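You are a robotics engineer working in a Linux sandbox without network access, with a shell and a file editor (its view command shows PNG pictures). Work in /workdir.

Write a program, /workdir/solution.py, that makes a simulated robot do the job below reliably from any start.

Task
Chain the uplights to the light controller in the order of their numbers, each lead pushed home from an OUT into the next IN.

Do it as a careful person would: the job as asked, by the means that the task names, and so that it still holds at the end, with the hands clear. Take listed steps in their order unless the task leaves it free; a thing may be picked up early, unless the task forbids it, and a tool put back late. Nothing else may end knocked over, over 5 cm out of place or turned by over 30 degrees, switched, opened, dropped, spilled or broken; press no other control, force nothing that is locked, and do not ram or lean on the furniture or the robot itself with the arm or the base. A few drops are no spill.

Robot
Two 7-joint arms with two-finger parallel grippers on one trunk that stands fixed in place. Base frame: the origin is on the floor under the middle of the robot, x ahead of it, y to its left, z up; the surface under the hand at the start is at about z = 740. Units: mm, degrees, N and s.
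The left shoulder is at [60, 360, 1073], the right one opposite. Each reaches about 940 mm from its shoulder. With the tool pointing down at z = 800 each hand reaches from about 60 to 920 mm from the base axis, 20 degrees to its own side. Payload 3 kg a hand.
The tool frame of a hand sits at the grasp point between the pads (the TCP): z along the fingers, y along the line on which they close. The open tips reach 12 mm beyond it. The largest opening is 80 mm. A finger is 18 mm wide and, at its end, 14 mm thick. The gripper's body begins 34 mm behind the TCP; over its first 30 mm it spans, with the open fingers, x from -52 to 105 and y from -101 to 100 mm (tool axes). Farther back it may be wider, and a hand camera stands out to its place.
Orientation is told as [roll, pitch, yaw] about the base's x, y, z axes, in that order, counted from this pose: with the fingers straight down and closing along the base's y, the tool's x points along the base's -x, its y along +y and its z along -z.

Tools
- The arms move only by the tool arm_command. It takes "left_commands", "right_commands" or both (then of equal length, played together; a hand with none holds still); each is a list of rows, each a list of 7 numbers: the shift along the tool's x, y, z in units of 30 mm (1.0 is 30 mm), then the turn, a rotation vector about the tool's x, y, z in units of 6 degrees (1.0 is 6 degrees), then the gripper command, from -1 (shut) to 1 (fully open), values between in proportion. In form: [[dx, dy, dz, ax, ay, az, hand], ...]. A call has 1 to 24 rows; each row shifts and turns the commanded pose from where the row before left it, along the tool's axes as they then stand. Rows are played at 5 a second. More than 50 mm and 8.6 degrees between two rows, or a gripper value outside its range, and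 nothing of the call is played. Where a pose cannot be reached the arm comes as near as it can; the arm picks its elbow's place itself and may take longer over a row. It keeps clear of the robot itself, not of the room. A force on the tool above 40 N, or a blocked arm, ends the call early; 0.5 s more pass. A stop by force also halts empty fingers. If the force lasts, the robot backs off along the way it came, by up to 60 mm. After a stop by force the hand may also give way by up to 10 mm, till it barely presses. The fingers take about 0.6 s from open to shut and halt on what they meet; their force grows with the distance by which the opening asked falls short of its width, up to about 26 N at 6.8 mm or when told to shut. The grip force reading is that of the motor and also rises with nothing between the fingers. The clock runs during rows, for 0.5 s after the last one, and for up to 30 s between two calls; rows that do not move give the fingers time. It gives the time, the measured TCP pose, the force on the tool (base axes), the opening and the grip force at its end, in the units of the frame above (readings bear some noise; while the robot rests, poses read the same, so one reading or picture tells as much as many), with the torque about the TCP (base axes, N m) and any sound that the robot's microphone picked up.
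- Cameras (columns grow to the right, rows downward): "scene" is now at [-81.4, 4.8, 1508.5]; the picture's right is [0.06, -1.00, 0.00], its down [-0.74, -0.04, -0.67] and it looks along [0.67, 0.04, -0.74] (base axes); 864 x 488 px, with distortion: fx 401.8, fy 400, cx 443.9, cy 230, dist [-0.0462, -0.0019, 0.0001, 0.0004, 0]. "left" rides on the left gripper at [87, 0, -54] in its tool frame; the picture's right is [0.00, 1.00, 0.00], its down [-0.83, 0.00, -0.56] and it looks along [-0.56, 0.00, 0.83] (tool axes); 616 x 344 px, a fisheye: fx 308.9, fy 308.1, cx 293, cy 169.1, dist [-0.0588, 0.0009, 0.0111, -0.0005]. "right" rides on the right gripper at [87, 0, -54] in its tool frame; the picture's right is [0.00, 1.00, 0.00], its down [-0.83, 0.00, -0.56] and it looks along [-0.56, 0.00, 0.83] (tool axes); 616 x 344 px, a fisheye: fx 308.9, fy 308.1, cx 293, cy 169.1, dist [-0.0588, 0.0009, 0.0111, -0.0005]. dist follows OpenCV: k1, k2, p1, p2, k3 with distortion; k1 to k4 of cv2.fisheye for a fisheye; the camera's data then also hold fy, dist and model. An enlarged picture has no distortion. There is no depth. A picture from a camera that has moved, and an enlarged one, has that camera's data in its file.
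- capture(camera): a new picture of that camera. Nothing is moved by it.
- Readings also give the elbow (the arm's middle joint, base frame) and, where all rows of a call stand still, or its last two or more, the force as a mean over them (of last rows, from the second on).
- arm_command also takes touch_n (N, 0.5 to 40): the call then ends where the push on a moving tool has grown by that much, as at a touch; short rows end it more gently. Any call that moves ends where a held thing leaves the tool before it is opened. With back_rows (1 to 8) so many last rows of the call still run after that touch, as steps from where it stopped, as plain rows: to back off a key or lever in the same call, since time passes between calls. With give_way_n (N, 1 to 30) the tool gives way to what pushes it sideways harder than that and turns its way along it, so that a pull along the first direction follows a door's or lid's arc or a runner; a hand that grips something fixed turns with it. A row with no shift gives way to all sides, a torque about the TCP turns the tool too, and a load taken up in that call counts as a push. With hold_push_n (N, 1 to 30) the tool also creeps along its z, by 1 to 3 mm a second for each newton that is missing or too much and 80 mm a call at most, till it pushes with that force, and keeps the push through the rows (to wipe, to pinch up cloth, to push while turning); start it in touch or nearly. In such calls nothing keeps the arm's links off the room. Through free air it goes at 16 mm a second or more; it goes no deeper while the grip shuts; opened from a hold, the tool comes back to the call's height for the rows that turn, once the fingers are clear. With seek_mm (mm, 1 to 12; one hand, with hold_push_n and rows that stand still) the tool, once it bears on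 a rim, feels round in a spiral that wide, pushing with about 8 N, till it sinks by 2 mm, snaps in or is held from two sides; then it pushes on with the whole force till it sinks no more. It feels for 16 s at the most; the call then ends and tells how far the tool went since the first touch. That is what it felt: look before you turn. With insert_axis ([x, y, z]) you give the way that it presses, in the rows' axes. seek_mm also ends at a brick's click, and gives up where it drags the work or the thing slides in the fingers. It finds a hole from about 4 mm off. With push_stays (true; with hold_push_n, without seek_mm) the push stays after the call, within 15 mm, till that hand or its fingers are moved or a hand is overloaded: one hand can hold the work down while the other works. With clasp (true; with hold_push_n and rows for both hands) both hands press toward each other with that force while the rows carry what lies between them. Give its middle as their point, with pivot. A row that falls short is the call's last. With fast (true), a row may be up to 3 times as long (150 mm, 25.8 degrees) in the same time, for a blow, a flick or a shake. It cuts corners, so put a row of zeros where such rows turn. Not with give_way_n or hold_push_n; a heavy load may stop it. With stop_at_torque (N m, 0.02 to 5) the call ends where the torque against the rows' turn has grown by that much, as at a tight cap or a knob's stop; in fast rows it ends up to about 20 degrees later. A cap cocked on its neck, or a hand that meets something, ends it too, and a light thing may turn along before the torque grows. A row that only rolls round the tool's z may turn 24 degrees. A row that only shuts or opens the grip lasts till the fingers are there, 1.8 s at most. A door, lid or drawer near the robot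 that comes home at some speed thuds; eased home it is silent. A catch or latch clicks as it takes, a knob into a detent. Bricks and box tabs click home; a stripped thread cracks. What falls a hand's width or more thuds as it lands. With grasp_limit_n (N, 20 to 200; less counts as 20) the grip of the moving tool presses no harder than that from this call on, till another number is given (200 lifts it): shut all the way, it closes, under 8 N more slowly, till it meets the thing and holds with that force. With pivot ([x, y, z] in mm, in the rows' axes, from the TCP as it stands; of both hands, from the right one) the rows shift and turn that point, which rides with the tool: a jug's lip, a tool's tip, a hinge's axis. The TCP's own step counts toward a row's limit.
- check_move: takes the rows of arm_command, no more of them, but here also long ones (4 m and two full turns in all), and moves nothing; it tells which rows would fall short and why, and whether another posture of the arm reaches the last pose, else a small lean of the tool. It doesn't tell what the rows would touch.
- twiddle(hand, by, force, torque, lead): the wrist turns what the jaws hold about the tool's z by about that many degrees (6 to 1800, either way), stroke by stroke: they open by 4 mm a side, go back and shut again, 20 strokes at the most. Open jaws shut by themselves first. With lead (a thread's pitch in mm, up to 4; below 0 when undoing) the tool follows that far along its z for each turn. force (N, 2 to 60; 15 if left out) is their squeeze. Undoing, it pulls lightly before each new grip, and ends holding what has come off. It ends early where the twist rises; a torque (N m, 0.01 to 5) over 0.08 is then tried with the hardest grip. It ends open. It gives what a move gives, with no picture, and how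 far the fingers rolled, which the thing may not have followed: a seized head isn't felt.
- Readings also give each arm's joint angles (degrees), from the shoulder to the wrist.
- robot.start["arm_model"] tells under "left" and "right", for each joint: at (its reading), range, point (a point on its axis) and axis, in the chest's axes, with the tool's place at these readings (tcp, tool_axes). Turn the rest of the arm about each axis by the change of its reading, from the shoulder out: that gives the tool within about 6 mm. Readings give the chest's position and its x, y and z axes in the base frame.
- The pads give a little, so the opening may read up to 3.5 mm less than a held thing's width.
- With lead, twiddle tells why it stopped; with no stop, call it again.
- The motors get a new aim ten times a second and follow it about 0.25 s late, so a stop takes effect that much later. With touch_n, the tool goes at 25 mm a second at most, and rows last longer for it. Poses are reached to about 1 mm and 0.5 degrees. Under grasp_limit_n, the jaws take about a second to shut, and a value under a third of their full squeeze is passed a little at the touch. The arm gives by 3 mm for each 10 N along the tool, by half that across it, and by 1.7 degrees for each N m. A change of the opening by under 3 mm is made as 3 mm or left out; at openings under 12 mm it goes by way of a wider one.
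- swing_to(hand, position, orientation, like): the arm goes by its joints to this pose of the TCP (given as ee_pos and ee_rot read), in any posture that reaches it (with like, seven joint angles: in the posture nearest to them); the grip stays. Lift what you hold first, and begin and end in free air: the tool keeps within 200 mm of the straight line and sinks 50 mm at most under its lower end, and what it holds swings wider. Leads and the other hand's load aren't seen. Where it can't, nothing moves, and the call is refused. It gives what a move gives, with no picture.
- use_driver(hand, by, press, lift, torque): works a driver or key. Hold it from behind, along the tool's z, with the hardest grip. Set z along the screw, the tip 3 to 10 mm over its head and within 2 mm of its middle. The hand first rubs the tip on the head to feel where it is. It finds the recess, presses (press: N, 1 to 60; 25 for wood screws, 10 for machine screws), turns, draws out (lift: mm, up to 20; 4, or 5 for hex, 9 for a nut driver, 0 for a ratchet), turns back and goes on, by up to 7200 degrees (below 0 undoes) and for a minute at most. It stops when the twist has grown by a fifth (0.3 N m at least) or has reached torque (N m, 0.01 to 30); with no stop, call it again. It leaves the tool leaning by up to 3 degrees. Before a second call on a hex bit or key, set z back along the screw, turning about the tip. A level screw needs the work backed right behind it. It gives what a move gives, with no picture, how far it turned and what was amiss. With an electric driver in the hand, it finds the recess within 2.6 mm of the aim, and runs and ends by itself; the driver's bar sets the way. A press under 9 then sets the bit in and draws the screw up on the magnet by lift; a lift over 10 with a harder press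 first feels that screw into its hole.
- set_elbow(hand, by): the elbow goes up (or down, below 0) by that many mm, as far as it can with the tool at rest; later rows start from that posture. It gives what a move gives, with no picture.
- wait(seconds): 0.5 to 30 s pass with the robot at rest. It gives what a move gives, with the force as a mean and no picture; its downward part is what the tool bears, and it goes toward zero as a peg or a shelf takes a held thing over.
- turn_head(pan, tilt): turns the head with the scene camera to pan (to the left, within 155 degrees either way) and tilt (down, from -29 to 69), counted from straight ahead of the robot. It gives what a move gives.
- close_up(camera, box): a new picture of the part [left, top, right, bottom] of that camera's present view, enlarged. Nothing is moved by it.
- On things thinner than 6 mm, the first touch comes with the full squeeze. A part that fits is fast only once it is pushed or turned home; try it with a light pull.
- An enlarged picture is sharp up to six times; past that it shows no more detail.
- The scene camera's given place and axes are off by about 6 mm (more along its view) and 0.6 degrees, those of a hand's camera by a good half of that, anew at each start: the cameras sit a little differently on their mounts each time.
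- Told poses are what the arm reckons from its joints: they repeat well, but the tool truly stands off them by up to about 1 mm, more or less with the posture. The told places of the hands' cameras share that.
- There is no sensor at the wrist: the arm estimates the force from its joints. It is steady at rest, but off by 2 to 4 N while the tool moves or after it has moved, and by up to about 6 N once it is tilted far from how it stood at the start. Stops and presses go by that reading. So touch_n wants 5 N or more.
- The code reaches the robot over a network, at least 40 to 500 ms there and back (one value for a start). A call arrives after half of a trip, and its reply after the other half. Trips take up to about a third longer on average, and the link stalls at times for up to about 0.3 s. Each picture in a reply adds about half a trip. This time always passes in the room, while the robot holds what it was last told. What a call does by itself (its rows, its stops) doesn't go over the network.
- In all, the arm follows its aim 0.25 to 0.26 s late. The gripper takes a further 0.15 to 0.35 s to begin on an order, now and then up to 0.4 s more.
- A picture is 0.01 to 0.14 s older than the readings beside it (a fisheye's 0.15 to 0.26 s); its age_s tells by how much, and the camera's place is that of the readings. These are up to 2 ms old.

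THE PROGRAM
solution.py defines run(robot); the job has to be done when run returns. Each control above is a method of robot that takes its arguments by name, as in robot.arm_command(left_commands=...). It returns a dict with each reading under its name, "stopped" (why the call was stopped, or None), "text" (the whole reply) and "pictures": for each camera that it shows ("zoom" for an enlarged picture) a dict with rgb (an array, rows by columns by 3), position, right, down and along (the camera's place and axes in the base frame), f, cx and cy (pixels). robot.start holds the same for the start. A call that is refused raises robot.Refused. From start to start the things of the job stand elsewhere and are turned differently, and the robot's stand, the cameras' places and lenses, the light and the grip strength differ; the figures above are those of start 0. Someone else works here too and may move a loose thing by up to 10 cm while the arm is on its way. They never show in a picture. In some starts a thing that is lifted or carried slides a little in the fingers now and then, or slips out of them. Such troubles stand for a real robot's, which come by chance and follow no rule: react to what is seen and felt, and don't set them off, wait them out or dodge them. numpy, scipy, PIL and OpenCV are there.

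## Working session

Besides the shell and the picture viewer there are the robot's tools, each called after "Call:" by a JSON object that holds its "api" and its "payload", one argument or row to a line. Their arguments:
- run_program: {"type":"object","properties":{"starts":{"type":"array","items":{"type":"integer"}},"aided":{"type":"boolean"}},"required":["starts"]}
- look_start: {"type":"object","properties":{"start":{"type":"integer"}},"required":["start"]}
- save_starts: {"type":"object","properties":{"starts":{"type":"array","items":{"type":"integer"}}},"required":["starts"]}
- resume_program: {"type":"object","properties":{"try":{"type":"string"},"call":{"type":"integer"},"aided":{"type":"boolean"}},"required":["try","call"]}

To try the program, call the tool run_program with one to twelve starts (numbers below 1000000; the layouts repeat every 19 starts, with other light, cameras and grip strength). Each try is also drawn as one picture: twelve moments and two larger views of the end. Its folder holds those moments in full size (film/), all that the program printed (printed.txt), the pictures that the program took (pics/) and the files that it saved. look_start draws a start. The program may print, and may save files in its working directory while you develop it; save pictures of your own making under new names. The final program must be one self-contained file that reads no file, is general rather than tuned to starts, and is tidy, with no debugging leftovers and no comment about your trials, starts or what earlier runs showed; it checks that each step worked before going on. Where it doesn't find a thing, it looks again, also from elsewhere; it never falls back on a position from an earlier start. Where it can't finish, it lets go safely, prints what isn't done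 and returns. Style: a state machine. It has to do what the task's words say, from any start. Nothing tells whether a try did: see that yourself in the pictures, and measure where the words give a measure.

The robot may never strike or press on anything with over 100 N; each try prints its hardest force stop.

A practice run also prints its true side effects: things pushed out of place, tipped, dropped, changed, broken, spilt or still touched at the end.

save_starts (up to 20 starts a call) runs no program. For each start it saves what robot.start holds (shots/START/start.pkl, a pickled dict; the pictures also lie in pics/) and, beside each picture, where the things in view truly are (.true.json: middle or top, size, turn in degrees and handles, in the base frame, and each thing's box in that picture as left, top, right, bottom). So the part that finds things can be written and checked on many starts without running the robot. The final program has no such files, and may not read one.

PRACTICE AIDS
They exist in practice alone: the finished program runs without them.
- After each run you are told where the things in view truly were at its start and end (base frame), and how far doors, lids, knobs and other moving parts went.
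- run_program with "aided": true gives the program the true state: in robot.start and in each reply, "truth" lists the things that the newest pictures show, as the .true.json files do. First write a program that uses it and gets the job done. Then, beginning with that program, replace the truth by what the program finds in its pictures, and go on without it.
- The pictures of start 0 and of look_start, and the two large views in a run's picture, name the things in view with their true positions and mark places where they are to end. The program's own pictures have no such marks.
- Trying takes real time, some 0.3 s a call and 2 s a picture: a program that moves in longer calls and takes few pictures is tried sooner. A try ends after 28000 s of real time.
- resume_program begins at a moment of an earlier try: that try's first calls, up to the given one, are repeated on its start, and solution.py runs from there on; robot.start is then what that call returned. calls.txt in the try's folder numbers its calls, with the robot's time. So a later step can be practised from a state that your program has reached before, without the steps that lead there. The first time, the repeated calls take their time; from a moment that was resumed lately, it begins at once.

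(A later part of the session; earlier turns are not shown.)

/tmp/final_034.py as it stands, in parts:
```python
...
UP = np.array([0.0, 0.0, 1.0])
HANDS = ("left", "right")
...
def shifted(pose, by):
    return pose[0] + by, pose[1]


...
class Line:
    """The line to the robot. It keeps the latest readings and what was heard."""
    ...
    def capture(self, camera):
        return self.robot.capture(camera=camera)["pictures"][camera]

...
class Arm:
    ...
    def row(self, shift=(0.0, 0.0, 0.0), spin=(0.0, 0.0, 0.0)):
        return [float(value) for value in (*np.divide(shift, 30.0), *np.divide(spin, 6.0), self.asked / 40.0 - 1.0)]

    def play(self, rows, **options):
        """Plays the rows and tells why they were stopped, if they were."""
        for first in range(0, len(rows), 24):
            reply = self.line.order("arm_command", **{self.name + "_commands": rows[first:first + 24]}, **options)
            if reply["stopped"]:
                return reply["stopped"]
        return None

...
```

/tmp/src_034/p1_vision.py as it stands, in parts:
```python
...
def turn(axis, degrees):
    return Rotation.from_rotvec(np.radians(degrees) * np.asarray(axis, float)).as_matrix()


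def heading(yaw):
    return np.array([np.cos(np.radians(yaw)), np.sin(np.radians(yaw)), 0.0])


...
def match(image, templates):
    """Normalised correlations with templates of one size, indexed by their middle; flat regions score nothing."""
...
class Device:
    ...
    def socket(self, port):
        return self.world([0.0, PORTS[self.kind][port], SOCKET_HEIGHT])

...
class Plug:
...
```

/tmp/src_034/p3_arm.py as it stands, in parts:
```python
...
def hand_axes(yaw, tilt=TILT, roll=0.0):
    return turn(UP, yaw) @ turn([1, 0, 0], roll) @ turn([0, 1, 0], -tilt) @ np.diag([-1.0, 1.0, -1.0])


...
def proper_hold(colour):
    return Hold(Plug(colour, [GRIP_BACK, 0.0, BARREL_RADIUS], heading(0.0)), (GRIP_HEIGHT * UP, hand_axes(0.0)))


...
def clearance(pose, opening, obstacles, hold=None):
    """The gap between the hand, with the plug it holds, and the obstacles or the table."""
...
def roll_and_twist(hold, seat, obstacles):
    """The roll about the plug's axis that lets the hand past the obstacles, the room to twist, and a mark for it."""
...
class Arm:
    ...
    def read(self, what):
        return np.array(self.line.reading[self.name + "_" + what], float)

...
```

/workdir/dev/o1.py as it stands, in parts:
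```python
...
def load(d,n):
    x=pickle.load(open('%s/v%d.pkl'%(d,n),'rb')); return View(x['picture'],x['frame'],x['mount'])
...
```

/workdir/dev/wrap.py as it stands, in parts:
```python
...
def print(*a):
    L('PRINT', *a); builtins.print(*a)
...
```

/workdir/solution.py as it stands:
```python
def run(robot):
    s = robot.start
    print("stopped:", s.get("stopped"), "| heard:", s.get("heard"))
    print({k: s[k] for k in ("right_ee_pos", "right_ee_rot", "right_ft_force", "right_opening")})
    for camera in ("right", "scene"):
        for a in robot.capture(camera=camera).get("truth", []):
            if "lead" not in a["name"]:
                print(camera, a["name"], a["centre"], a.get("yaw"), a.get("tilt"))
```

Call:
{"api": "resume_program", "payload": {
  "try": "034_start572901",
  "call": 250,
  "aided": true
}}

```text
start 572901: the program ran to its end; ended at 502 s after 2 calls; force stops 1, the hardest at 40 N; side effects: up yellow lead b is still touched; picture: runs/035_start572901/film.png
truly, at the start (base frame, mm): red lead middle [426.0, 381.0, 741.0]; red plug middle [536.0, 502.0, 747.0], turned -82.0 degrees; red plug middle [565.0, 295.0, 747.0], turned -82.0 degrees; blue lead middle [508.0, 179.0, 743.0]; blue plug middle [664.0, 231.0, 747.0], turned -111.0 degrees; blue plug middle [588.0, 35.0, 747.0], turned -111.0 degrees; yellow lead middle [404.0, -23.0, 736.0]; yellow plug middle [521.0, 91.0, 748.0], turned -85.0 degrees; yellow plug middle [539.0, -116.0, 747.0], turned -85.0 degrees; uplight middle [812.0, -111.0, 819.0], turned -91.0 degrees; uplight middle [781.0, 37.0, 819.0], turned -88.0 degrees
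truly, at the end (base frame, mm): red lead middle [599.0, 201.0, 765.0]; red plug middle [714.0, 338.0, 790.0], turned -89.0 degrees; red plug middle [710.0, 66.0, 790.0], turned -89.0 degrees; blue lead middle [607.0, 120.0, 763.0]; blue plug middle [743.0, 224.0, 790.0], turned -91.0 degrees; blue plug middle [712.0, 4.0, 790.0], turned -88.0 degrees; yellow lead middle [620.0, 44.0, 772.0]; yellow plug middle [740.0, 162.0, 790.0], turned -91.0 degrees; yellow plug middle [743.0, -79.0, 790.0], turned -90.0 degrees; uplight middle [813.0, -111.0, 819.0], turned -91.0 degrees; uplight middle [781.0, 37.0, 819.0], turned -88.0 degrees; uplight middle [813.0, 191.0, 819.0], turned -91.0 degrees
stopped: stopped in row 7 (right hand): the force on the tool passed its limit at 40 N (the readings are from after the stop); the commanded pose is now the measured one | heard: None
{'right_ee_pos': [722.5, -83.9, 797.7], 'right_ee_rot': [32.4, -24.3, -14.8], 'right_ft_force': [-2.1, 2.6, 3.3], 'right_opening': 13.6}
right red plug [714.0, 338.0, 790.0] -89.0 90
right red plug [710.0, 66.0, 790.0] -89.0 90
right blue plug [743.0, 224.0, 790.0] -91.0 90
right blue plug [712.0, 4.0, 790.0] -88.0 91
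right yellow plug [740.0, 162.0, 790.0] -91.0 90
right yellow plug [743.0, -79.0, 790.0] -90.0 91
right uplight [813.0, -111.0, 819.0] -91.0 0
right uplight [781.0, 37.0, 819.0] -88.0 0
right uplight [813.0, 191.0, 819.0] -91.0 0
scene red plug [714.0, 338.0, 790.0] -89.0 90
scene red plug [710.0, 66.0, 790.0] -89.0 90
scene blue plug [743.0, 224.0, 790.0] -91.0 90
scene blue plug [712.0, 4.0, 790.0] -88.0 91
scene yellow plug [740.0, 162.0, 790.0] -91.0 90
scene yellow plug [743.0, -79.0, 790.0] -90.0 91
scene uplight [813.0, -111.0, 819.0] -91.0 0
scene uplight [781.0, 37.0, 819.0] -88.0 0
scene uplight [813.0, 191.0, 819.0] -91.0 0
```

Call:
{"api": "resume_program", "payload": {
  "try": "034_start572901",
  "call": 265,
  "aided": true
}}

```text
start 572901: the program ran to its end; ended at 529 s after 2 calls; force stops 1, the hardest at 40 N; side effects: up yellow lead b is still touched; picture: runs/036_start572901/film.png
truly, at the start (base frame, mm): red lead middle [426.0, 381.0, 741.0]; red plug middle [536.0, 502.0, 747.0], turned -82.0 degrees; red plug middle [565.0, 295.0, 747.0], turned -82.0 degrees; blue lead middle [508.0, 179.0, 743.0]; blue plug middle [664.0, 231.0, 747.0], turned -111.0 degrees; blue plug middle [588.0, 35.0, 747.0], turned -111.0 degrees; yellow lead middle [404.0, -23.0, 736.0]; yellow plug middle [521.0, 91.0, 748.0], turned -85.0 degrees; yellow plug middle [539.0, -116.0, 747.0], turned -85.0 degrees; uplight middle [812.0, -111.0, 819.0], turned -91.0 degrees; uplight middle [781.0, 37.0, 819.0], turned -88.0 degrees
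truly, at the end (base frame, mm): red lead middle [599.0, 201.0, 765.0]; red plug middle [714.0, 338.0, 790.0], turned -89.0 degrees; red plug middle [710.0, 66.0, 790.0], turned -89.0 degrees; blue lead middle [607.0, 120.0, 763.0]; blue plug middle [743.0, 224.0, 790.0], turned -91.0 degrees; blue plug middle [712.0, 4.0, 790.0], turned -88.0 degrees; yellow lead middle [620.0, 45.0, 772.0]; yellow plug middle [740.0, 162.0, 790.0], turned -91.0 degrees; yellow plug middle [743.0, -79.0, 790.0], turned -91.0 degrees; uplight middle [813.0, -111.0, 819.0], turned -91.0 degrees; uplight middle [781.0, 37.0, 819.0], turned -88.0 degrees; uplight middle [813.0, 191.0, 819.0], turned -91.0 degrees
stopped: None | heard: None
{'right_ee_pos': [717.3, -82.6, 797.1], 'right_ee_rot': [29.5, -24.7, -14.1], 'right_ft_force': [-4.7, 2.3, 0.9], 'right_opening': 13.6}
right red plug [714.0, 338.0, 790.0] -89.0 90
right red plug [710.0, 66.0, 790.0] -89.0 90
right blue plug [743.0, 224.0, 790.0] -91.0 90
right blue plug [712.0, 4.0, 790.0] -88.0 91
right yellow plug [740.0, 162.0, 790.0] -91.0 90
right yellow plug [743.0, -79.0, 790.0] -91.0 91
right uplight [813.0, -111.0, 819.0] -91.0 0
right uplight [781.0, 37.0, 819.0] -88.0 0
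right uplight [813.0, 191.0, 819.0] -91.0 0
scene red plug [714.0, 338.0, 790.0] -89.0 90
scene red plug [710.0, 66.0, 790.0] -89.0 90
scene blue plug [743.0, 224.0, 790.0] -91.0 90
scene blue plug [712.0, 4.0, 790.0] -88.0 91
scene yellow plug [740.0, 162.0, 790.0] -91.0 90
scene yellow plug [743.0, -79.0, 790.0] -91.0 91
scene uplight [813.0, -111.0, 819.0] -91.0 0
scene uplight [781.0, 37.0, 819.0] -88.0 0
scene uplight [813.0, 191.0, 819.0] -91.0 0
```

```bash
cd /workdir && dev/build.sh final && cmp solution.py /tmp/final_034.py && sed -n '/^class Device/,/^class Ground/p' src/p1_vision.py | head -90; grep -n 'class Plug' -A45 src/p1_vision.py | head -70
```

```text
1941 solution.py
class Device:
    def __init__(self, kind, origin, yaw, number=0):
        self.kind, self.origin, self.yaw, self.number = kind, np.array(origin, float), yaw, number

    def __str__(self):
        return device_name(self.number)

    @property
    def inward(self):
        return heading(self.yaw)

    @property
    def middle(self):
        depth, _, height = SIZE[self.kind]
        return self.world([depth / 2, 0.0, height / 2])

    @property
    def case(self):
        """The corners of the case."""
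        return self.middle + corners(0.0, np.array(SIZE[self.kind]) / 2) @ turn(UP, self.yaw).T

    def world(self, points):
        return np.asarray(points, float) @ turn(UP, self.yaw).T + self.origin

    def socket(self, port):
        return self.world([0.0, PORTS[self.kind][port], SOCKET_HEIGHT])

    def moved(self, change):
        """Shifted along the base's axes, then turned."""
        return Device(self.kind, self.origin + change[:3], self.yaw + change[3], self.number)

    def distance(self, points):
        """Distance of points from the case, below 0 inside it."""
        beyond = np.abs((points - self.middle) @ turn(UP, self.yaw)) - np.array(SIZE[self.kind]) / 2
        return np.linalg.norm(np.maximum(beyond, 0.0), axis=-1) + np.minimum(beyond.max(axis=-1), 0.0)

    def face(self, view, y_range, z_range, pitch):
        """The front face's brightness as one sees it from the front."""
        y, z = np.meshgrid(np.arange(*y_range, -pitch), np.arange(*z_range, -pitch))
        return view.flat(self.world(np.stack([0 * y, y, z], axis=-1))).max(axis=2), y, z


LEDS = [np.array([62.5, 0.0, 159.0]) + 30.9 * heading(angle) for angle in range(30, 360, 60)]
BUTTONS = [(np.array([56.0, 29.7 * (2 - i), 90.0]), (11.3, 11.9), colour) for i, colour in enumerate(
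    [(170, 45, 40), (45, 130, 65), (40, 75, 165), (210, 210, 205), (205, 150, 30)])]
DISPLAY = (np.array([107.5, 32.3, 90.0]), (18.1, 40.8), (35, 33, 35))


def top_template(kind, yaw, pitch):
    """What the top of a device looks like from above, round its middle."""
    reach = pitch * round((54.0 if kind == "uplight" else 62.0) / pitch)
    span = (-reach, reach + pitch / 2)
    local = level_grid(span, span, 0.0, pitch) @ turn(UP, yaw) + [SIZE[kind][0] / 2, 0.0, 0.0]
    if kind == "uplight":
        image = np.where(np.hypot(local[..., 0] - 62.5, local[..., 1]) < 53.0, 135.0, 45.0)
        for led in LEDS:
            image[np.linalg.norm((local - led)[..., :2], axis=-1) < 12.4] = 195.0
    else:
        image = np.full(local.shape, (128.0, 132.0, 143.0))
        for middle, half, colour in BUTTONS + [DISPLAY]:
            image[np.all(np.abs(local - middle)[..., :2] < half, axis=-1)] = colour
    return cv2.GaussianBlur(image.astype(np.float32), (0, 0), 0.8)


def face_score(view, uplight):
    """How much an uplight's front shows its rings and its label where they should be."""
    image, y, z = uplight.face(view, (56.0, -57.0), (148.0, 30.0), 2.0)
    radius = np.hypot(y, z - LABEL_HEIGHT)
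    template = np.where(radius < 13.0, 0.5, radius < LABEL_RADIUS)
    for offset in PORTS["uplight"].values():
        template += np.abs(np.hypot(y - offset, z - SOCKET_HEIGHT) - 11.0) < 1.3
    return likeness(image, cv2.GaussianBlur(template, (0, 0), 1.0))


def find_devices(view, kind, count):
    """Devices of one kind whose top the view shows, best first."""
    pitch, (depth, _, height) = 2.5, SIZE[kind]
    grid = level_grid((480.0, 1100.0), (-680.0, 680.0), TABLE + height, pitch)
    image = view.flat(grid)
    image = image.mean(axis=2) if kind == "uplight" else image
    yaws = np.arange(-30.0, 30.0, 7.5) if kind == "uplight" else np.arange(-50.0, 51.0, 5.0)
    scores = match(image, [top_template(kind, yaw, pitch) for yaw in yaws])
    best = np.where(view.shows(grid, 5.0), scores.max(axis=0), -1.0)
    found = []
    for _ in range(count + 2):
        at = np.unravel_index(best.argmax(), best.shape)
        if best[at] < 0.45:
            break
        foot, yaw = grid[at] - height * UP, yaws[scores[:, at[0], at[1]].argmax()]
        turns = np.arange(-60.0, 61.0, 2.0) if kind == "uplight" else [yaw]
296:class Plug:
297-    def __init__(self, colour, front, axis):
298-        self.colour, self.front, self.axis = colour, np.array(front, float), axis
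299-
300-    @property
301-    def yaw(self):
302-        return yaw_of(self.axis)
303-
304-    @property
305-    def middle(self):
306-        return self.at(-BARREL / 2)
307-
308-    @property
309-    def tail(self):
310-        return self.at(-BARREL - BOOT)
311-
312-    @property
313-    def frame(self):
314-        across = unit(np.cross(UP, self.axis))
315-        return np.stack([self.axis, across, np.cross(self.axis, across)], axis=1)
316-
317-    def at(self, along):
318-        return self.front + np.multiply.outer(along, self.axis)
319-
320-    def moved(self, change):
321-        """Shifted along, across and up, then pitched and turned about the rear of its barrel."""
322-        axis = self.frame @ turn([0.0, -change[3], change[4]], 1.0)[:, 0]
323-        return Plug(self.colour, self.at(-BARREL) + self.frame @ change[:3] + BARREL * axis, axis)
324-
325-    def distance(self, points):
326-        """Distance of points from the barrel and the boot."""
327-        along = np.clip((points - self.front) @ self.axis, BARREL_RADIUS - BARREL - BOOT, 0.0)
328-        return np.linalg.norm(points - self.at(along), axis=-1) - BARREL_RADIUS
329-
330-
331-def barrel_filter(yaw, pitch):
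332-    """Weights that answer to a barrel with bare table beside and before it."""
333-    span = (-pitch * round(30.0 / pitch), pitch * (round(30.0 / pitch) + 0.5))
334-    along, across, _ = np.abs(np.moveaxis(level_grid(span, span, 0.0, pitch) @ turn(UP, yaw), -1, 0))
335-    core = (along < 15.0) & (across < 6.5)
336-    flank = (along < 15.0) & (across > 10.0) & (across < 16.0)
337-    ends = (along > 20.0) & (along < 26.0) & (across < 8.0)
338-    return np.float32(core / core.sum() - 0.7 * flank / flank.sum() - 0.5 * ends / ends.sum())
339-
340-
341-class Ground:
```

View /workdir/runs/035_start572901/film.png

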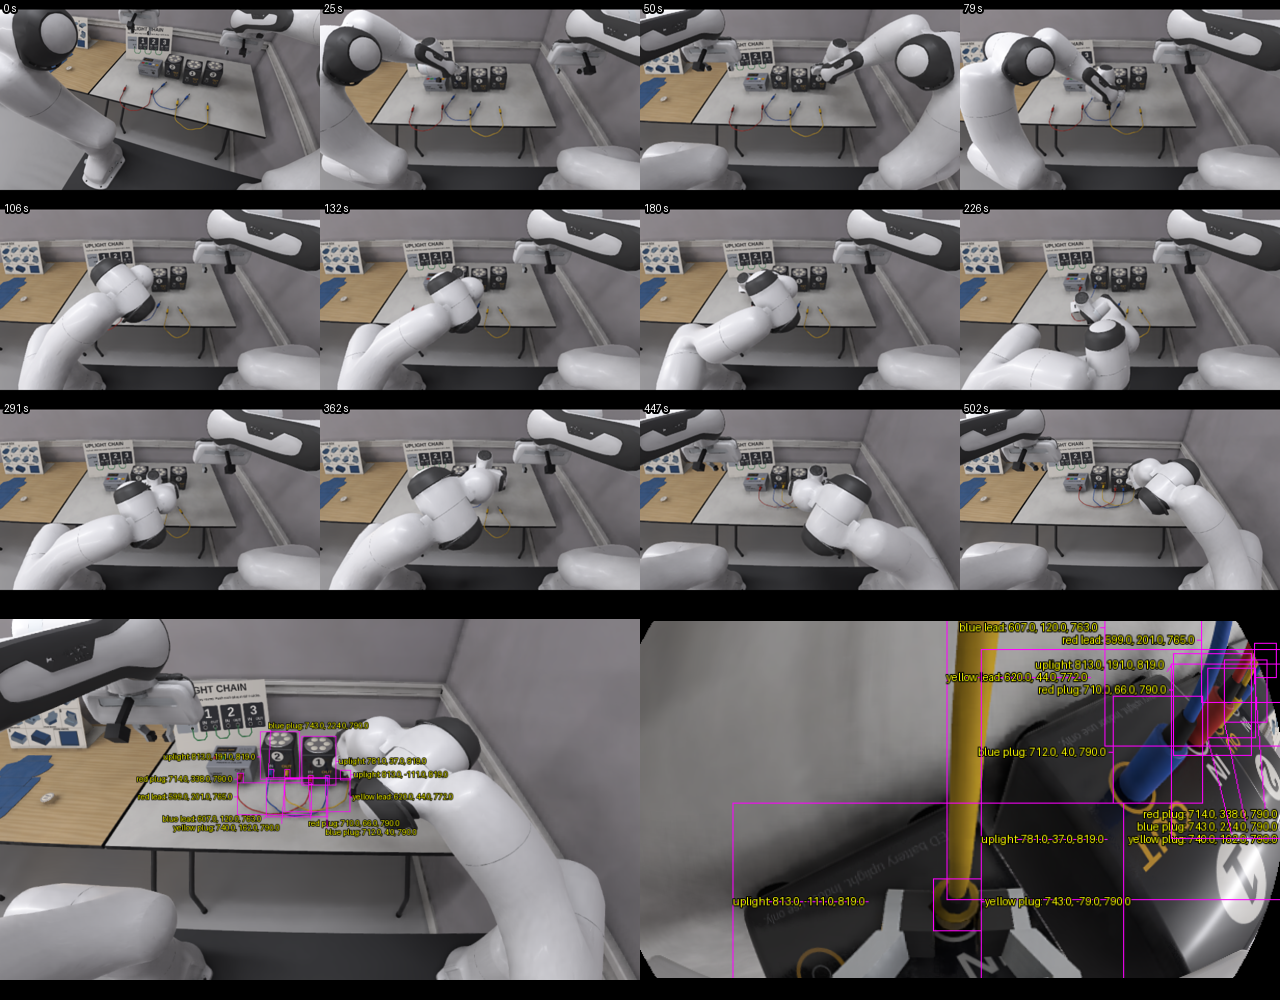

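```bash
cd /workdir && cat > dev/fs.py <<'E'
exec(open('solution.py').read())
import glob,re
def dev(m,yaw,n): return Device('uplight',np.array([*m,740.])-62.5*heading(yaw),yaw,n)
U1,U3=dev((781,37),2,1),dev((813,-111),-1,3)
blue=Plug('blue',U1.socket('OUT'),U1.inward)
for pos,rot in (([722.5,-83.9,797.7],[32.4,-24.3,-14.8]),([717.3,-82.6,797.1],[29.5,-24.7,-14.1])):
    pose=(np.array(pos),Rotation.from_euler('xyz',rot,degrees=True).as_matrix()@hand_axes(0.,0.))
    for tw in (-12,-8,-4,0,4,8,12):
        R=turn(U3.inward,tw); s=U3.socket('IN'); p=(s+R@(pose[0]-s),R@pose[1])
        print(tw,[round(clearance(p,13.6,[o]),1) for o in (U1,blue,U3)],end=' | ')
    print()
print(roll_and_twist(proper_hold(None),Plug(None,U3.socket('IN'),U3.inward),[U1,blue]))
# logged pushes: planned clearance at home, and how far beyond home the hand went
rows=[]
for f in sorted(glob.glob('runs/02[578]_*/log.txt')+glob.glob('runs/032_*/log.txt')):
    rt=None;ds=[];head=''
    for l in open(f):
        m=re.match(r'\s+roll_and_twist (\S+) (\S+) (\S+) clear (\S+)',l)
        if m: rt=list(map(float,m.groups()))
        if l.startswith('== '):
            if head.startswith('== push') and ds: rows.append((rt[3],ds[-1],len(ds),rt[0],rt[1],f[5:-8],head[20:55]))
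            head=l;ds=[]
        m=re.match(r'\s+#(\d+) d (\S+) off',l)
        if m: ds.append(float(m[2]))
print(np.percentile([r[1] for r in rows],[0,10,50,90,95,100]), np.percentile([r[0] for r in rows],[0,10,25,50]))
for r in sorted(rows,key=lambda r:r[0]-(r[1]-30))[:14]: print(r)
print(sum(open(f).read().count('== take_again') for f in glob.glob('runs/02[578]_*/log.txt')+glob.glob('runs/032_*/log.txt')))
E
python3 dev/fs.py
```

```text
-12 [0.3, 51.7, 6.0] | -8 [0.6, 48.5, 6.0] | -4 [0.9, 41.4, 6.0] | 0 [1.3, 34.2, 6.0] | 4 [2.4, 27.0, 6.0] | 8 [6.2, 20.0, 6.0] | 12 [11.6, 13.0, 6.0] | 
-12 [4.5, 46.9, 11.4] | -8 [4.8, 52.3, 11.4] | -4 [5.1, 45.3, 11.4] | 0 [5.4, 38.2, 11.4] | 4 [5.7, 31.1, 11.4] | 8 [6.9, 24.1, 11.4] | 12 [10.2, 17.1, 11.4] | 
(np.float64(34.5), 12.0, np.float64(7.617045887903871))
[27.17   28.261  29.595  31.95   32.7165 34.73  ] [-0.16    4.271  11.4075 16.73  ]
(1.47, 31.17, 14, 34.5, 12.0, '032_start123', "0 right (1, 'IN') red J [75, 54, -4")
(2.18, 31.87, 11, 34.5, 12.0, '027_start48', "0 right (1, 'IN') red J [54, 52, -2")
(0.9, 30.34, 8, 34.5, 12.0, '025_start47', "0 right (1, 'IN') red J [76, 54, -4")
(-0.16, 29.06, 8, -21.0, 12.0, '032_start137', "0 right (2, 'OUT') yellow J [82, 76")
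(-0.11, 28.96, 8, -27.0, 7.5, '027_start61', "0 right (2, 'OUT') yellow J [83, 79")
(1.1, 29.82, 7, 34.5, 12.0, '028_start13', "0 right (3, 'IN') yellow J [57, 52,")
(2.92, 31.25, 13, 34.5, 12.0, '032_start140', "0 right (3, 'IN') yellow J [57, 59,")
(1.06, 29.23, 8, 0.0, 12.0, '032_start127', "0 left (2, 'OUT') yellow J [23, 41,")
(1.34, 29.28, 7, 0.0, 12.0, '027_start51', "0 left (2, 'OUT') yellow J [15, 41,")
(1.07, 28.7, 12, -31.5, 1.5, '028_start2', "0 right (1, 'OUT') blue J [77, 77, ")
(3.55, 31.13, 11, -42.0, 4.5, '027_start63', "0 left (0, 'OUT') red J [-131, -53,")
(1.81, 29.35, 8, 0.0, 12.0, '028_start13', "0 left (2, 'OUT') yellow J [15, 41,")
(3.41, 30.89, 9, -42.0, 4.5, '028_start6', "0 left (0, 'OUT') red J [-130, -54,")
(2.6, 29.73, 10, 34.5, 12.0, '027_start51', "0 right (3, 'IN') yellow J [57, 52,")
0
```

```bash
cd /workdir && sed -n 33,56p runs/034_start411222/calls.txt | tr '\n' ';'; cat > dev/np.py <<'E'

def run(robot):
    import copy
    st = dict(robot.start); st['pictures'] = {h: None for h in HANDS}; st['arm_model'] = MODEL
    class R:
        start = st; Refused = robot.Refused
        def __getattr__(s, n): return getattr(robot, n)
    line = Line(R()); arm = Arm(line, 'right'); arm.asked = 0.0
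    def ups():
        return [(a['centre'], a['yaw'], a['tilt']) for a in robot.capture(camera='scene').get('truth', []) + robot.capture(camera='right').get('truth', []) if a['name'] == 'uplight' and abs(a['centre'][1] - 35) < 50][:1]
    arm.play([arm.row()] * 2); f0 = arm.read('ft_force'); p0 = arm.pose
    print('start', p0[0], arm.read('ee_rot'), f0, ups())
    d = heading(2.5); sent = p0
    for i in range(10):
        nxt = shifted(sent, 4.0 * d + RISE(i) * UP)
        stop = arm.play([arm.row((nxt[0] - sent[0]) @ sent[1] / 2)] * 2 + [arm.row()] * 2); sent = nxt
        print(i, (arm.pose[0] - p0[0]).round(1), 'F', (arm.read('ft_force') - f0).round(1), 'T', arm.read('ft_torque'), stop and stop[:70], ups() if i in (5, 9) or stop else '')
        if stop: break
E
cat > dev/mknp.sh <<'E'
#!/bin/sh
cd /workdir; python3 - "$1" <<'P'
import pickle,sys
m=pickle.load(open('shots/0/start.pkl','rb'))['arm_model']
open('solution.py','w').write(open('/tmp/final_034.py').read()+'\nMODEL = %r\nRISE = lambda i: %s\n'%(m,sys.argv[1])+open('dev/np.py').read())
P
E
chmod +x dev/mknp.sh; dev/mknp.sh 0.0
```

```text
33 55.8 s swing_to;34 56.0 s close_up;35 58.7 s close_up;36 72.5 s swing_to;37 74.5 s arm_command;38 76.3 s arm_command;39 78.8 s arm_command;40 79.8 s arm_command;41 81.0 s arm_command;42 83.1 s arm_command;43 84.1 s arm_command;44 88.3 s swing_to;45 88.3 s close_up;46 90.3 s close_up;47 102.2 s swing_to;48 104.5 s arm_command;49 106.3 s arm_command;50 109.7 s arm_command;51 110.8 s arm_command;52 112.0 s arm_command;53 114.2 s arm_command;54 115.2 s arm_command;55 118.1 s swing_to;56 118.2 s close_up;
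```

Call:
{"api": "resume_program", "payload": {
  "try": "034_start411222",
  "call": 38,
  "aided": true
}}

```text
start 411222: the program ran to its end; ended at 89 s after 15 calls; force stops 1, the hardest at 40 N; side effects: up is still touched; picture: runs/037_start411222/film.png
truly, at the start (base frame, mm): red lead middle [454.0, 202.0, 743.0]; red plug middle [510.0, 356.0, 747.0], turned -60.0 degrees; red plug middle [615.0, 175.0, 747.0], turned -60.0 degrees; blue lead middle [451.0, -60.0, 743.0]; blue plug middle [548.0, 79.0, 747.0], turned -68.0 degrees; blue plug middle [594.0, -112.0, 747.0], turned -68.0 degrees; yellow lead middle [493.0, -252.0, 743.0]; yellow plug middle [642.0, -185.0, 747.0], turned -104.0 degrees; yellow plug middle [589.0, -386.0, 747.0], turned -106.0 degrees; uplight middle [770.0, 35.0, 819.0], turned -88.0 degrees; light controller middle [801.0, 236.0, 785.0], turned -86.0 degrees; uplight middle [749.0, -299.0, 819.0], turned -89.0 degrees
truly, at the end (base frame, mm): red lead middle [454.0, 202.0, 743.0]; red plug middle [510.0, 356.0, 747.0], turned -60.0 degrees; red plug middle [615.0, 175.0, 747.0], turned -60.0 degrees; blue lead middle [451.0, -60.0, 743.0]; blue plug middle [548.0, 79.0, 747.0], turned -68.0 degrees; blue plug middle [594.0, -112.0, 747.0], turned -68.0 degrees; yellow lead middle [493.0, -252.0, 743.0]; yellow plug middle [642.0, -185.0, 747.0], turned -104.0 degrees; yellow plug middle [589.0, -386.0, 747.0], turned -106.0 degrees; uplight middle [781.0, 37.0, 819.0], turned -83.0 degrees; uplight middle [811.0, -127.0, 819.0], turned -101.0 degrees; light controller middle [801.0, 236.0, 785.0], turned -86.0 degrees; uplight middle [749.0, -299.0, 819.0], turned -89.0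 degrees
start [681.4 -12.  791.9] [  0.2 -45.    2.4] [ 0.4 -0.9 -1.7] [([770.0, 35.0, 819.0], -88.0, 0)]
0 [ 4.  -0.2 -0.1] F [0.5 1.6 0.9] T [-0.37 -0.11  0.01] None 
1 [7.5 0.2 0.1] F [-1.7  0.1  1.1] T [-0.22 -0.2   0.07] None 
2 [12.2  0.1  0.1] F [0.5 2.1 0.5] T [-0.37 -0.13  0.04] None 
3 [12.6  1.3 -0.1] F [-8.7 -0.7  0.6] T [-0.14 -0.2   0.16] None 
4 [15.3  1.7 -0.7] F [-13.2  -0.5   1.1] T [-0.18 -0.12  0.12] None 
5 [19.8  0.1 -0.2] F [-11.9  -3.7   1.3] T [-0.23 -0.01  0.1 ] None [([775.0, 35.0, 819.0], -84.0, 0)]
6 [23.9 -0.7 -0.1] F [-12.2  -5.2   1.9] T [-0.13  0.11  0.14] None 
7 [27.3 -0.9  0.4] F [-4.3 -3.1  2.2] T [-0.11 -0.03  0.  ] stopped in row 3 (right hand): the force on the tool passed its limit  [([781.0, 37.0, 819.0], -83.0, 0)]
```

View /workdir/runs/037_start411222/film.png

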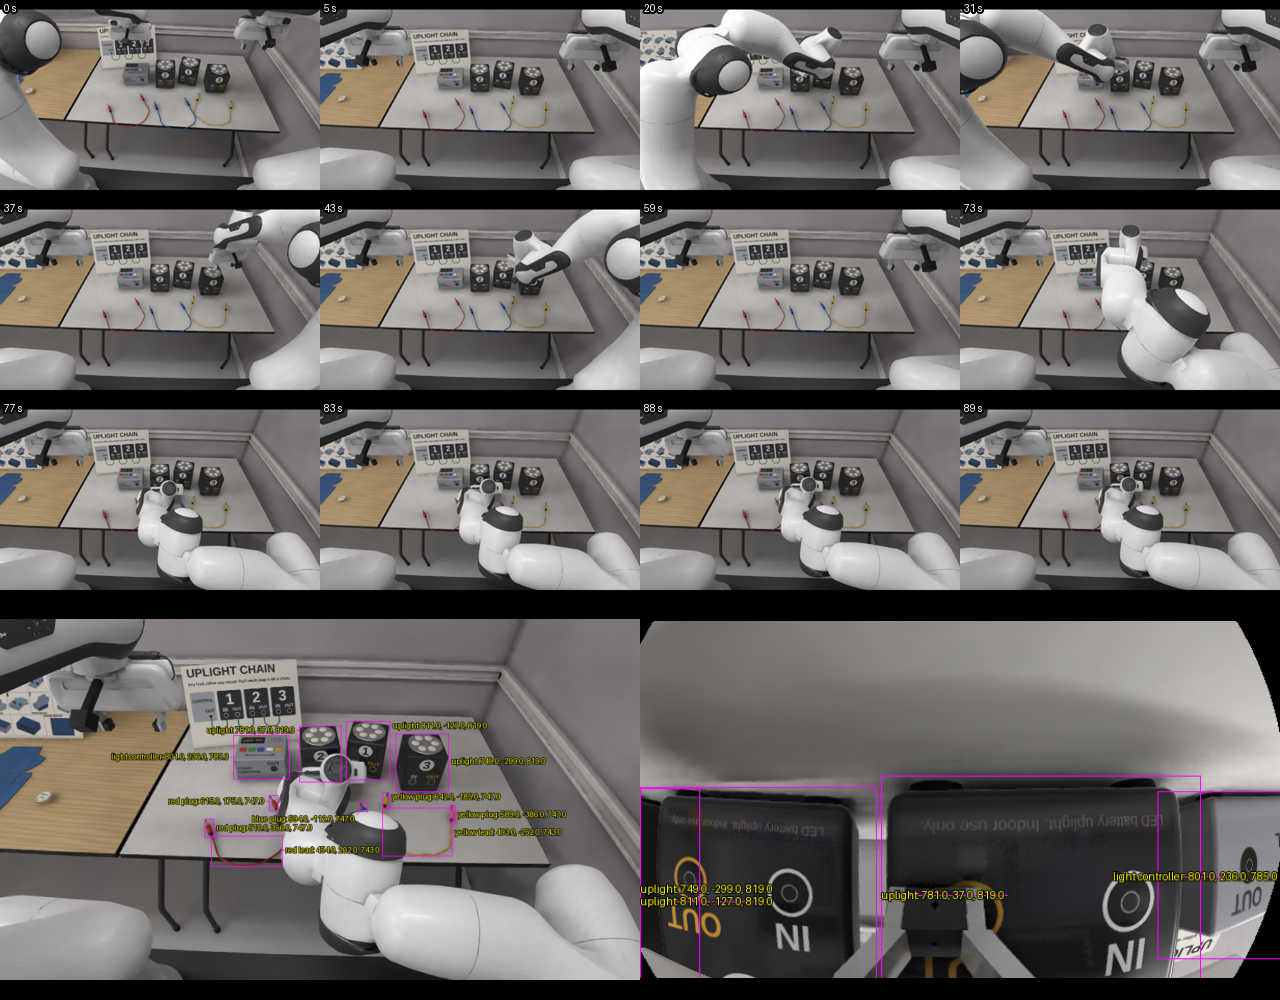

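```bash
cd /workdir && sed -i 's/4.0 \* d + RISE(i) \* UP/4.0 * d + np.array(RISE(i))/; s/range(10)/range(12)/; s/(5, 9)/(5, 11)/' dev/np.py && dev/mknp.sh "(0,0,10.0*(i==0))"
```

```text
(no output)
```

Call:
{"api": "resume_program", "payload": {
  "try": "034_start411222",
  "call": 38,
  "aided": true
}}

```text
start 411222: the program ran to its end; ended at 88 s after 15 calls; force stops 1, the hardest at 40 N; side effects: up is still touched; picture: runs/038_start411222/film.png
truly, at the start (base frame, mm): red lead middle [454.0, 202.0, 743.0]; red plug middle [510.0, 356.0, 747.0], turned -60.0 degrees; red plug middle [615.0, 175.0, 747.0], turned -60.0 degrees; blue lead middle [451.0, -60.0, 743.0]; blue plug middle [548.0, 79.0, 747.0], turned -68.0 degrees; blue plug middle [594.0, -112.0, 747.0], turned -68.0 degrees; yellow lead middle [493.0, -252.0, 743.0]; yellow plug middle [642.0, -185.0, 747.0], turned -104.0 degrees; yellow plug middle [589.0, -386.0, 747.0], turned -106.0 degrees; uplight middle [770.0, 35.0, 819.0], turned -88.0 degrees; light controller middle [801.0, 236.0, 785.0], turned -86.0 degrees; uplight middle [749.0, -299.0, 819.0], turned -89.0 degrees
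truly, at the end (base frame, mm): red lead middle [454.0, 202.0, 743.0]; red plug middle [510.0, 356.0, 747.0], turned -60.0 degrees; red plug middle [615.0, 175.0, 747.0], turned -60.0 degrees; blue lead middle [451.0, -60.0, 743.0]; blue plug middle [548.0, 79.0, 747.0], turned -68.0 degrees; blue plug middle [594.0, -112.0, 747.0], turned -68.0 degrees; yellow lead middle [493.0, -252.0, 743.0]; yellow plug middle [642.0, -185.0, 747.0], turned -104.0 degrees; yellow plug middle [589.0, -386.0, 747.0], turned -106.0 degrees; uplight middle [781.0, 35.0, 819.0], turned -82.0 degrees; uplight middle [811.0, -127.0, 819.0], turned -101.0 degrees; light controller middle [801.0, 236.0, 785.0], turned -86.0 degrees; uplight middle [749.0, -299.0, 819.0], turned -89.0 degrees
start [681.4 -12.  791.9] [  0.2 -45.    2.4] [ 0.4 -0.9 -1.7] [([770.0, 35.0, 819.0], -88.0, 0)]
0 [ 3.6 -0.2  9.5] F [0.9 0.5 0.5] T [-0.2  -0.05 -0.05] None 
1 [7.6 0.5 9.7] F [-1.4  0.1  1.5] T [-0.2  -0.16  0.02] None 
2 [11.6  0.1  9.9] F [0.4 2.  0.6] T [-0.37 -0.08 -0.02] None 
3 [12.6  1.2  9.5] F [-8.7  0.2  0.3] T [-0.25 -0.14  0.06] None 
4 [16.2  1.2  9.4] F [-13.1   0.2   1.5] T [-0.29 -0.01  0.11] None 
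5 [20.1  0.5  8.7] F [-12.2  -3.3  -0.3] T [-0.28  0.02  0.14] None [([775.0, 34.0, 819.0], -84.0, 0)]
6 [24.1 -0.2  8.7] F [-11.9  -4.9   0.2] T [-0.17  0.05  0.16] None 
7 [26.4 -1.5  9.2] F [ 0.5 -1.3  0. ] T [-0.11  0.02  0.19] stopped in row 3 (right hand): the force on the tool passed its limit  [([781.0, 35.0, 819.0], -82.0, 0)]
```

```bash
cd /workdir && sed -i 's/range(12)/range(18)/; s/(5, 11)/(5, 11, 17)/' dev/np.py && dev/mknp.sh "(-12.0*(i in (6,11)),0,0)"
```

```text
(no output)
```

Call:
{"api": "resume_program", "payload": {
  "try": "034_start411222",
  "call": 38,
  "aided": true
}}

```text
start 411222: the program ran to its end; ended at 98 s after 24 calls; force stops 1, the hardest at 40 N; side effects: up is still touched; picture: runs/039_start411222/film.png
truly, at the start (base frame, mm): red lead middle [454.0, 202.0, 743.0]; red plug middle [510.0, 356.0, 747.0], turned -60.0 degrees; red plug middle [615.0, 175.0, 747.0], turned -60.0 degrees; blue lead middle [451.0, -60.0, 743.0]; blue plug middle [548.0, 79.0, 747.0], turned -68.0 degrees; blue plug middle [594.0, -112.0, 747.0], turned -68.0 degrees; yellow lead middle [493.0, -252.0, 743.0]; yellow plug middle [642.0, -185.0, 747.0], turned -104.0 degrees; yellow plug middle [589.0, -386.0, 747.0], turned -106.0 degrees; uplight middle [770.0, 35.0, 819.0], turned -88.0 degrees; light controller middle [801.0, 236.0, 785.0], turned -86.0 degrees; uplight middle [749.0, -299.0, 819.0], turned -89.0 degrees
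truly, at the end (base frame, mm): red lead middle [454.0, 202.0, 743.0]; red plug middle [510.0, 356.0, 747.0], turned -60.0 degrees; red plug middle [615.0, 175.0, 747.0], turned -60.0 degrees; blue lead middle [451.0, -60.0, 743.0]; blue plug middle [548.0, 79.0, 747.0], turned -68.0 degrees; blue plug middle [594.0, -112.0, 747.0], turned -68.0 degrees; yellow lead middle [493.0, -252.0, 743.0]; yellow plug middle [642.0, -185.0, 747.0], turned -104.0 degrees; yellow plug middle [589.0, -386.0, 747.0], turned -106.0 degrees; uplight middle [784.0, 37.0, 819.0], turned -82.0 degrees; uplight middle [811.0, -127.0, 819.0], turned -101.0 degrees; light controller middle [801.0, 236.0, 785.0], turned -86.0 degrees; uplight middle [749.0, -299.0, 819.0], turned -89.0 degrees
start [681.4 -12.  791.9] [  0.2 -45.    2.4] [ 0.4 -0.9 -1.7] [([770.0, 35.0, 819.0], -88.0, 0)]
0 [ 3.9  0.2 -0.3] F [0.2 0.4 1.8] T [-0.28 -0.02  0.13] None 
1 [ 7.6  0.4 -0.3] F [-1.2  1.   0.7] T [-0.28 -0.22  0.04] None 
2 [11.7  0.4 -0.2] F [0.6 1.3 0.3] T [-0.31 -0.15  0.08] None 
3 [12.6  1.8 -0.6] F [-8.6 -0.1  0.4] T [-0.19 -0.17  0.19] None 
4 [15.2  1.6 -0.5] F [-13.8   0.1   0.6] T [-0.23 -0.14  0.11] None 
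5 [20.6  0.1 -0.2] F [-9.5 -3.1  1.5] T [-0.26  0.1   0.16] None [([775.0, 35.0, 819.0], -84.0, 0)]
6 [16.3  1.   0.3] F [ 0.4  0.2 -0.1] T [ 0.06 -0.22  0.17] None 
7 [20.   1.3 -0.1] F [-0.3  0.8  1.1] T [-0.1  -0.12  0.11] None 
8 [20.3  1.4  0.1] F [-12.4  -2.5   2.7] T [-0.11 -0.03  0.21] None 
9 [23.2  1.5  0.8] F [-15.4  -4.5   3.2] T [-0.08 -0.17  0.24] None 
10 [27.1  1.5  1.1] F [-16.7  -4.3   4.1] T [-0.1  -0.05  0.2 ] None 
11 [23.6  1.4  0.2] F [-0.5 -1.4  0.3] T [ 0.16 -0.21  0.15] None [([781.0, 36.0, 819.0], -83.0, 0)]
12 [26.7  2.1  0.1] F [-3.8 -0.4  1.9] T [-0.18 -0.08  0.09] None 
13 [26.9  2.   0.2] F [-16.3  -4.1   3.1] T [-0.16 -0.05  0.21] None 
14 [29.7  2.3  1.4] F [-1.7 -2.6  2.8] T [-0.01  0.05  0.  ] stopped in row 3 (right hand): the force on the tool passed its limit  [([784.0, 37.0, 819.0], -82.0, 0)]
```

```bash
cd /workdir && python3 - <<'E'
s=open('dev/np.py').read()
i=s.index("    d = heading(2.5)")
s=s[:i]+'''    d = heading(2.5); axes = p0[1]
    arm.play([arm.row(3.0 * d @ axes)] * 4)
    for i in range(4):
        n = int(round(10.0 / RISE(0)))
        stop = arm.play([arm.row(RISE(0) * d @ axes)] * n, touch_n=30.0)
        print(i, (arm.pose[0] - p0[0]).round(1), 'F', (arm.read('ft_force') - f0).round(1), stop and stop[:90], ups() if i == 3 or stop else '')
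        if stop: break
'''
open('dev/np.py','w').write(s)
E
dev/mknp.sh 1.0
```

```text
(no output)
```

Call:
{"api": "resume_program", "payload": {
  "try": "034_start411222",
  "call": 38,
  "aided": true
}}

```text
start 411222: the program ran to its end; ended at 84 s after 8 calls; force stops 1, the hardest at 40 N; side effects: up is still touched; picture: runs/040_start411222/film.png
truly, at the start (base frame, mm): red lead middle [454.0, 202.0, 743.0]; red plug middle [510.0, 356.0, 747.0], turned -60.0 degrees; red plug middle [615.0, 175.0, 747.0], turned -60.0 degrees; blue lead middle [451.0, -60.0, 743.0]; blue plug middle [548.0, 79.0, 747.0], turned -68.0 degrees; blue plug middle [594.0, -112.0, 747.0], turned -68.0 degrees; yellow lead middle [493.0, -252.0, 743.0]; yellow plug middle [642.0, -185.0, 747.0], turned -104.0 degrees; yellow plug middle [589.0, -386.0, 747.0], turned -106.0 degrees; uplight middle [770.0, 35.0, 819.0], turned -88.0 degrees; light controller middle [801.0, 236.0, 785.0], turned -86.0 degrees; uplight middle [749.0, -299.0, 819.0], turned -89.0 degrees
truly, at the end (base frame, mm): red lead middle [454.0, 202.0, 743.0]; red plug middle [510.0, 356.0, 747.0], turned -60.0 degrees; red plug middle [615.0, 175.0, 747.0], turned -60.0 degrees; blue lead middle [451.0, -60.0, 743.0]; blue plug middle [548.0, 79.0, 747.0], turned -68.0 degrees; blue plug middle [594.0, -112.0, 747.0], turned -68.0 degrees; yellow lead middle [493.0, -252.0, 743.0]; yellow plug middle [642.0, -185.0, 747.0], turned -104.0 degrees; yellow plug middle [589.0, -386.0, 747.0], turned -106.0 degrees; uplight middle [780.0, 37.0, 819.0], turned -83.0 degrees; uplight middle [811.0, -127.0, 819.0], turned -101.0 degrees; light controller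 middle [801.0, 236.0, 785.0], turned -86.0 degrees; uplight middle [749.0, -299.0, 819.0], turned -89.0 degrees
start [681.4 -12.  791.9] [  0.2 -45.    2.4] [ 0.4 -0.9 -1.7] [([770.0, 35.0, 819.0], -88.0, 0)]
0 [17.6  1.  -0.5] F [-13.3  -0.2   0.8] None 
1 [26.8 -2.8  0.4] F [-7.8 -5.1  3.5] stopped in row 10 (right hand): the force on the tool passed its limit at 40 N (the readin [([780.0, 37.0, 819.0], -83.0, 0)]
```

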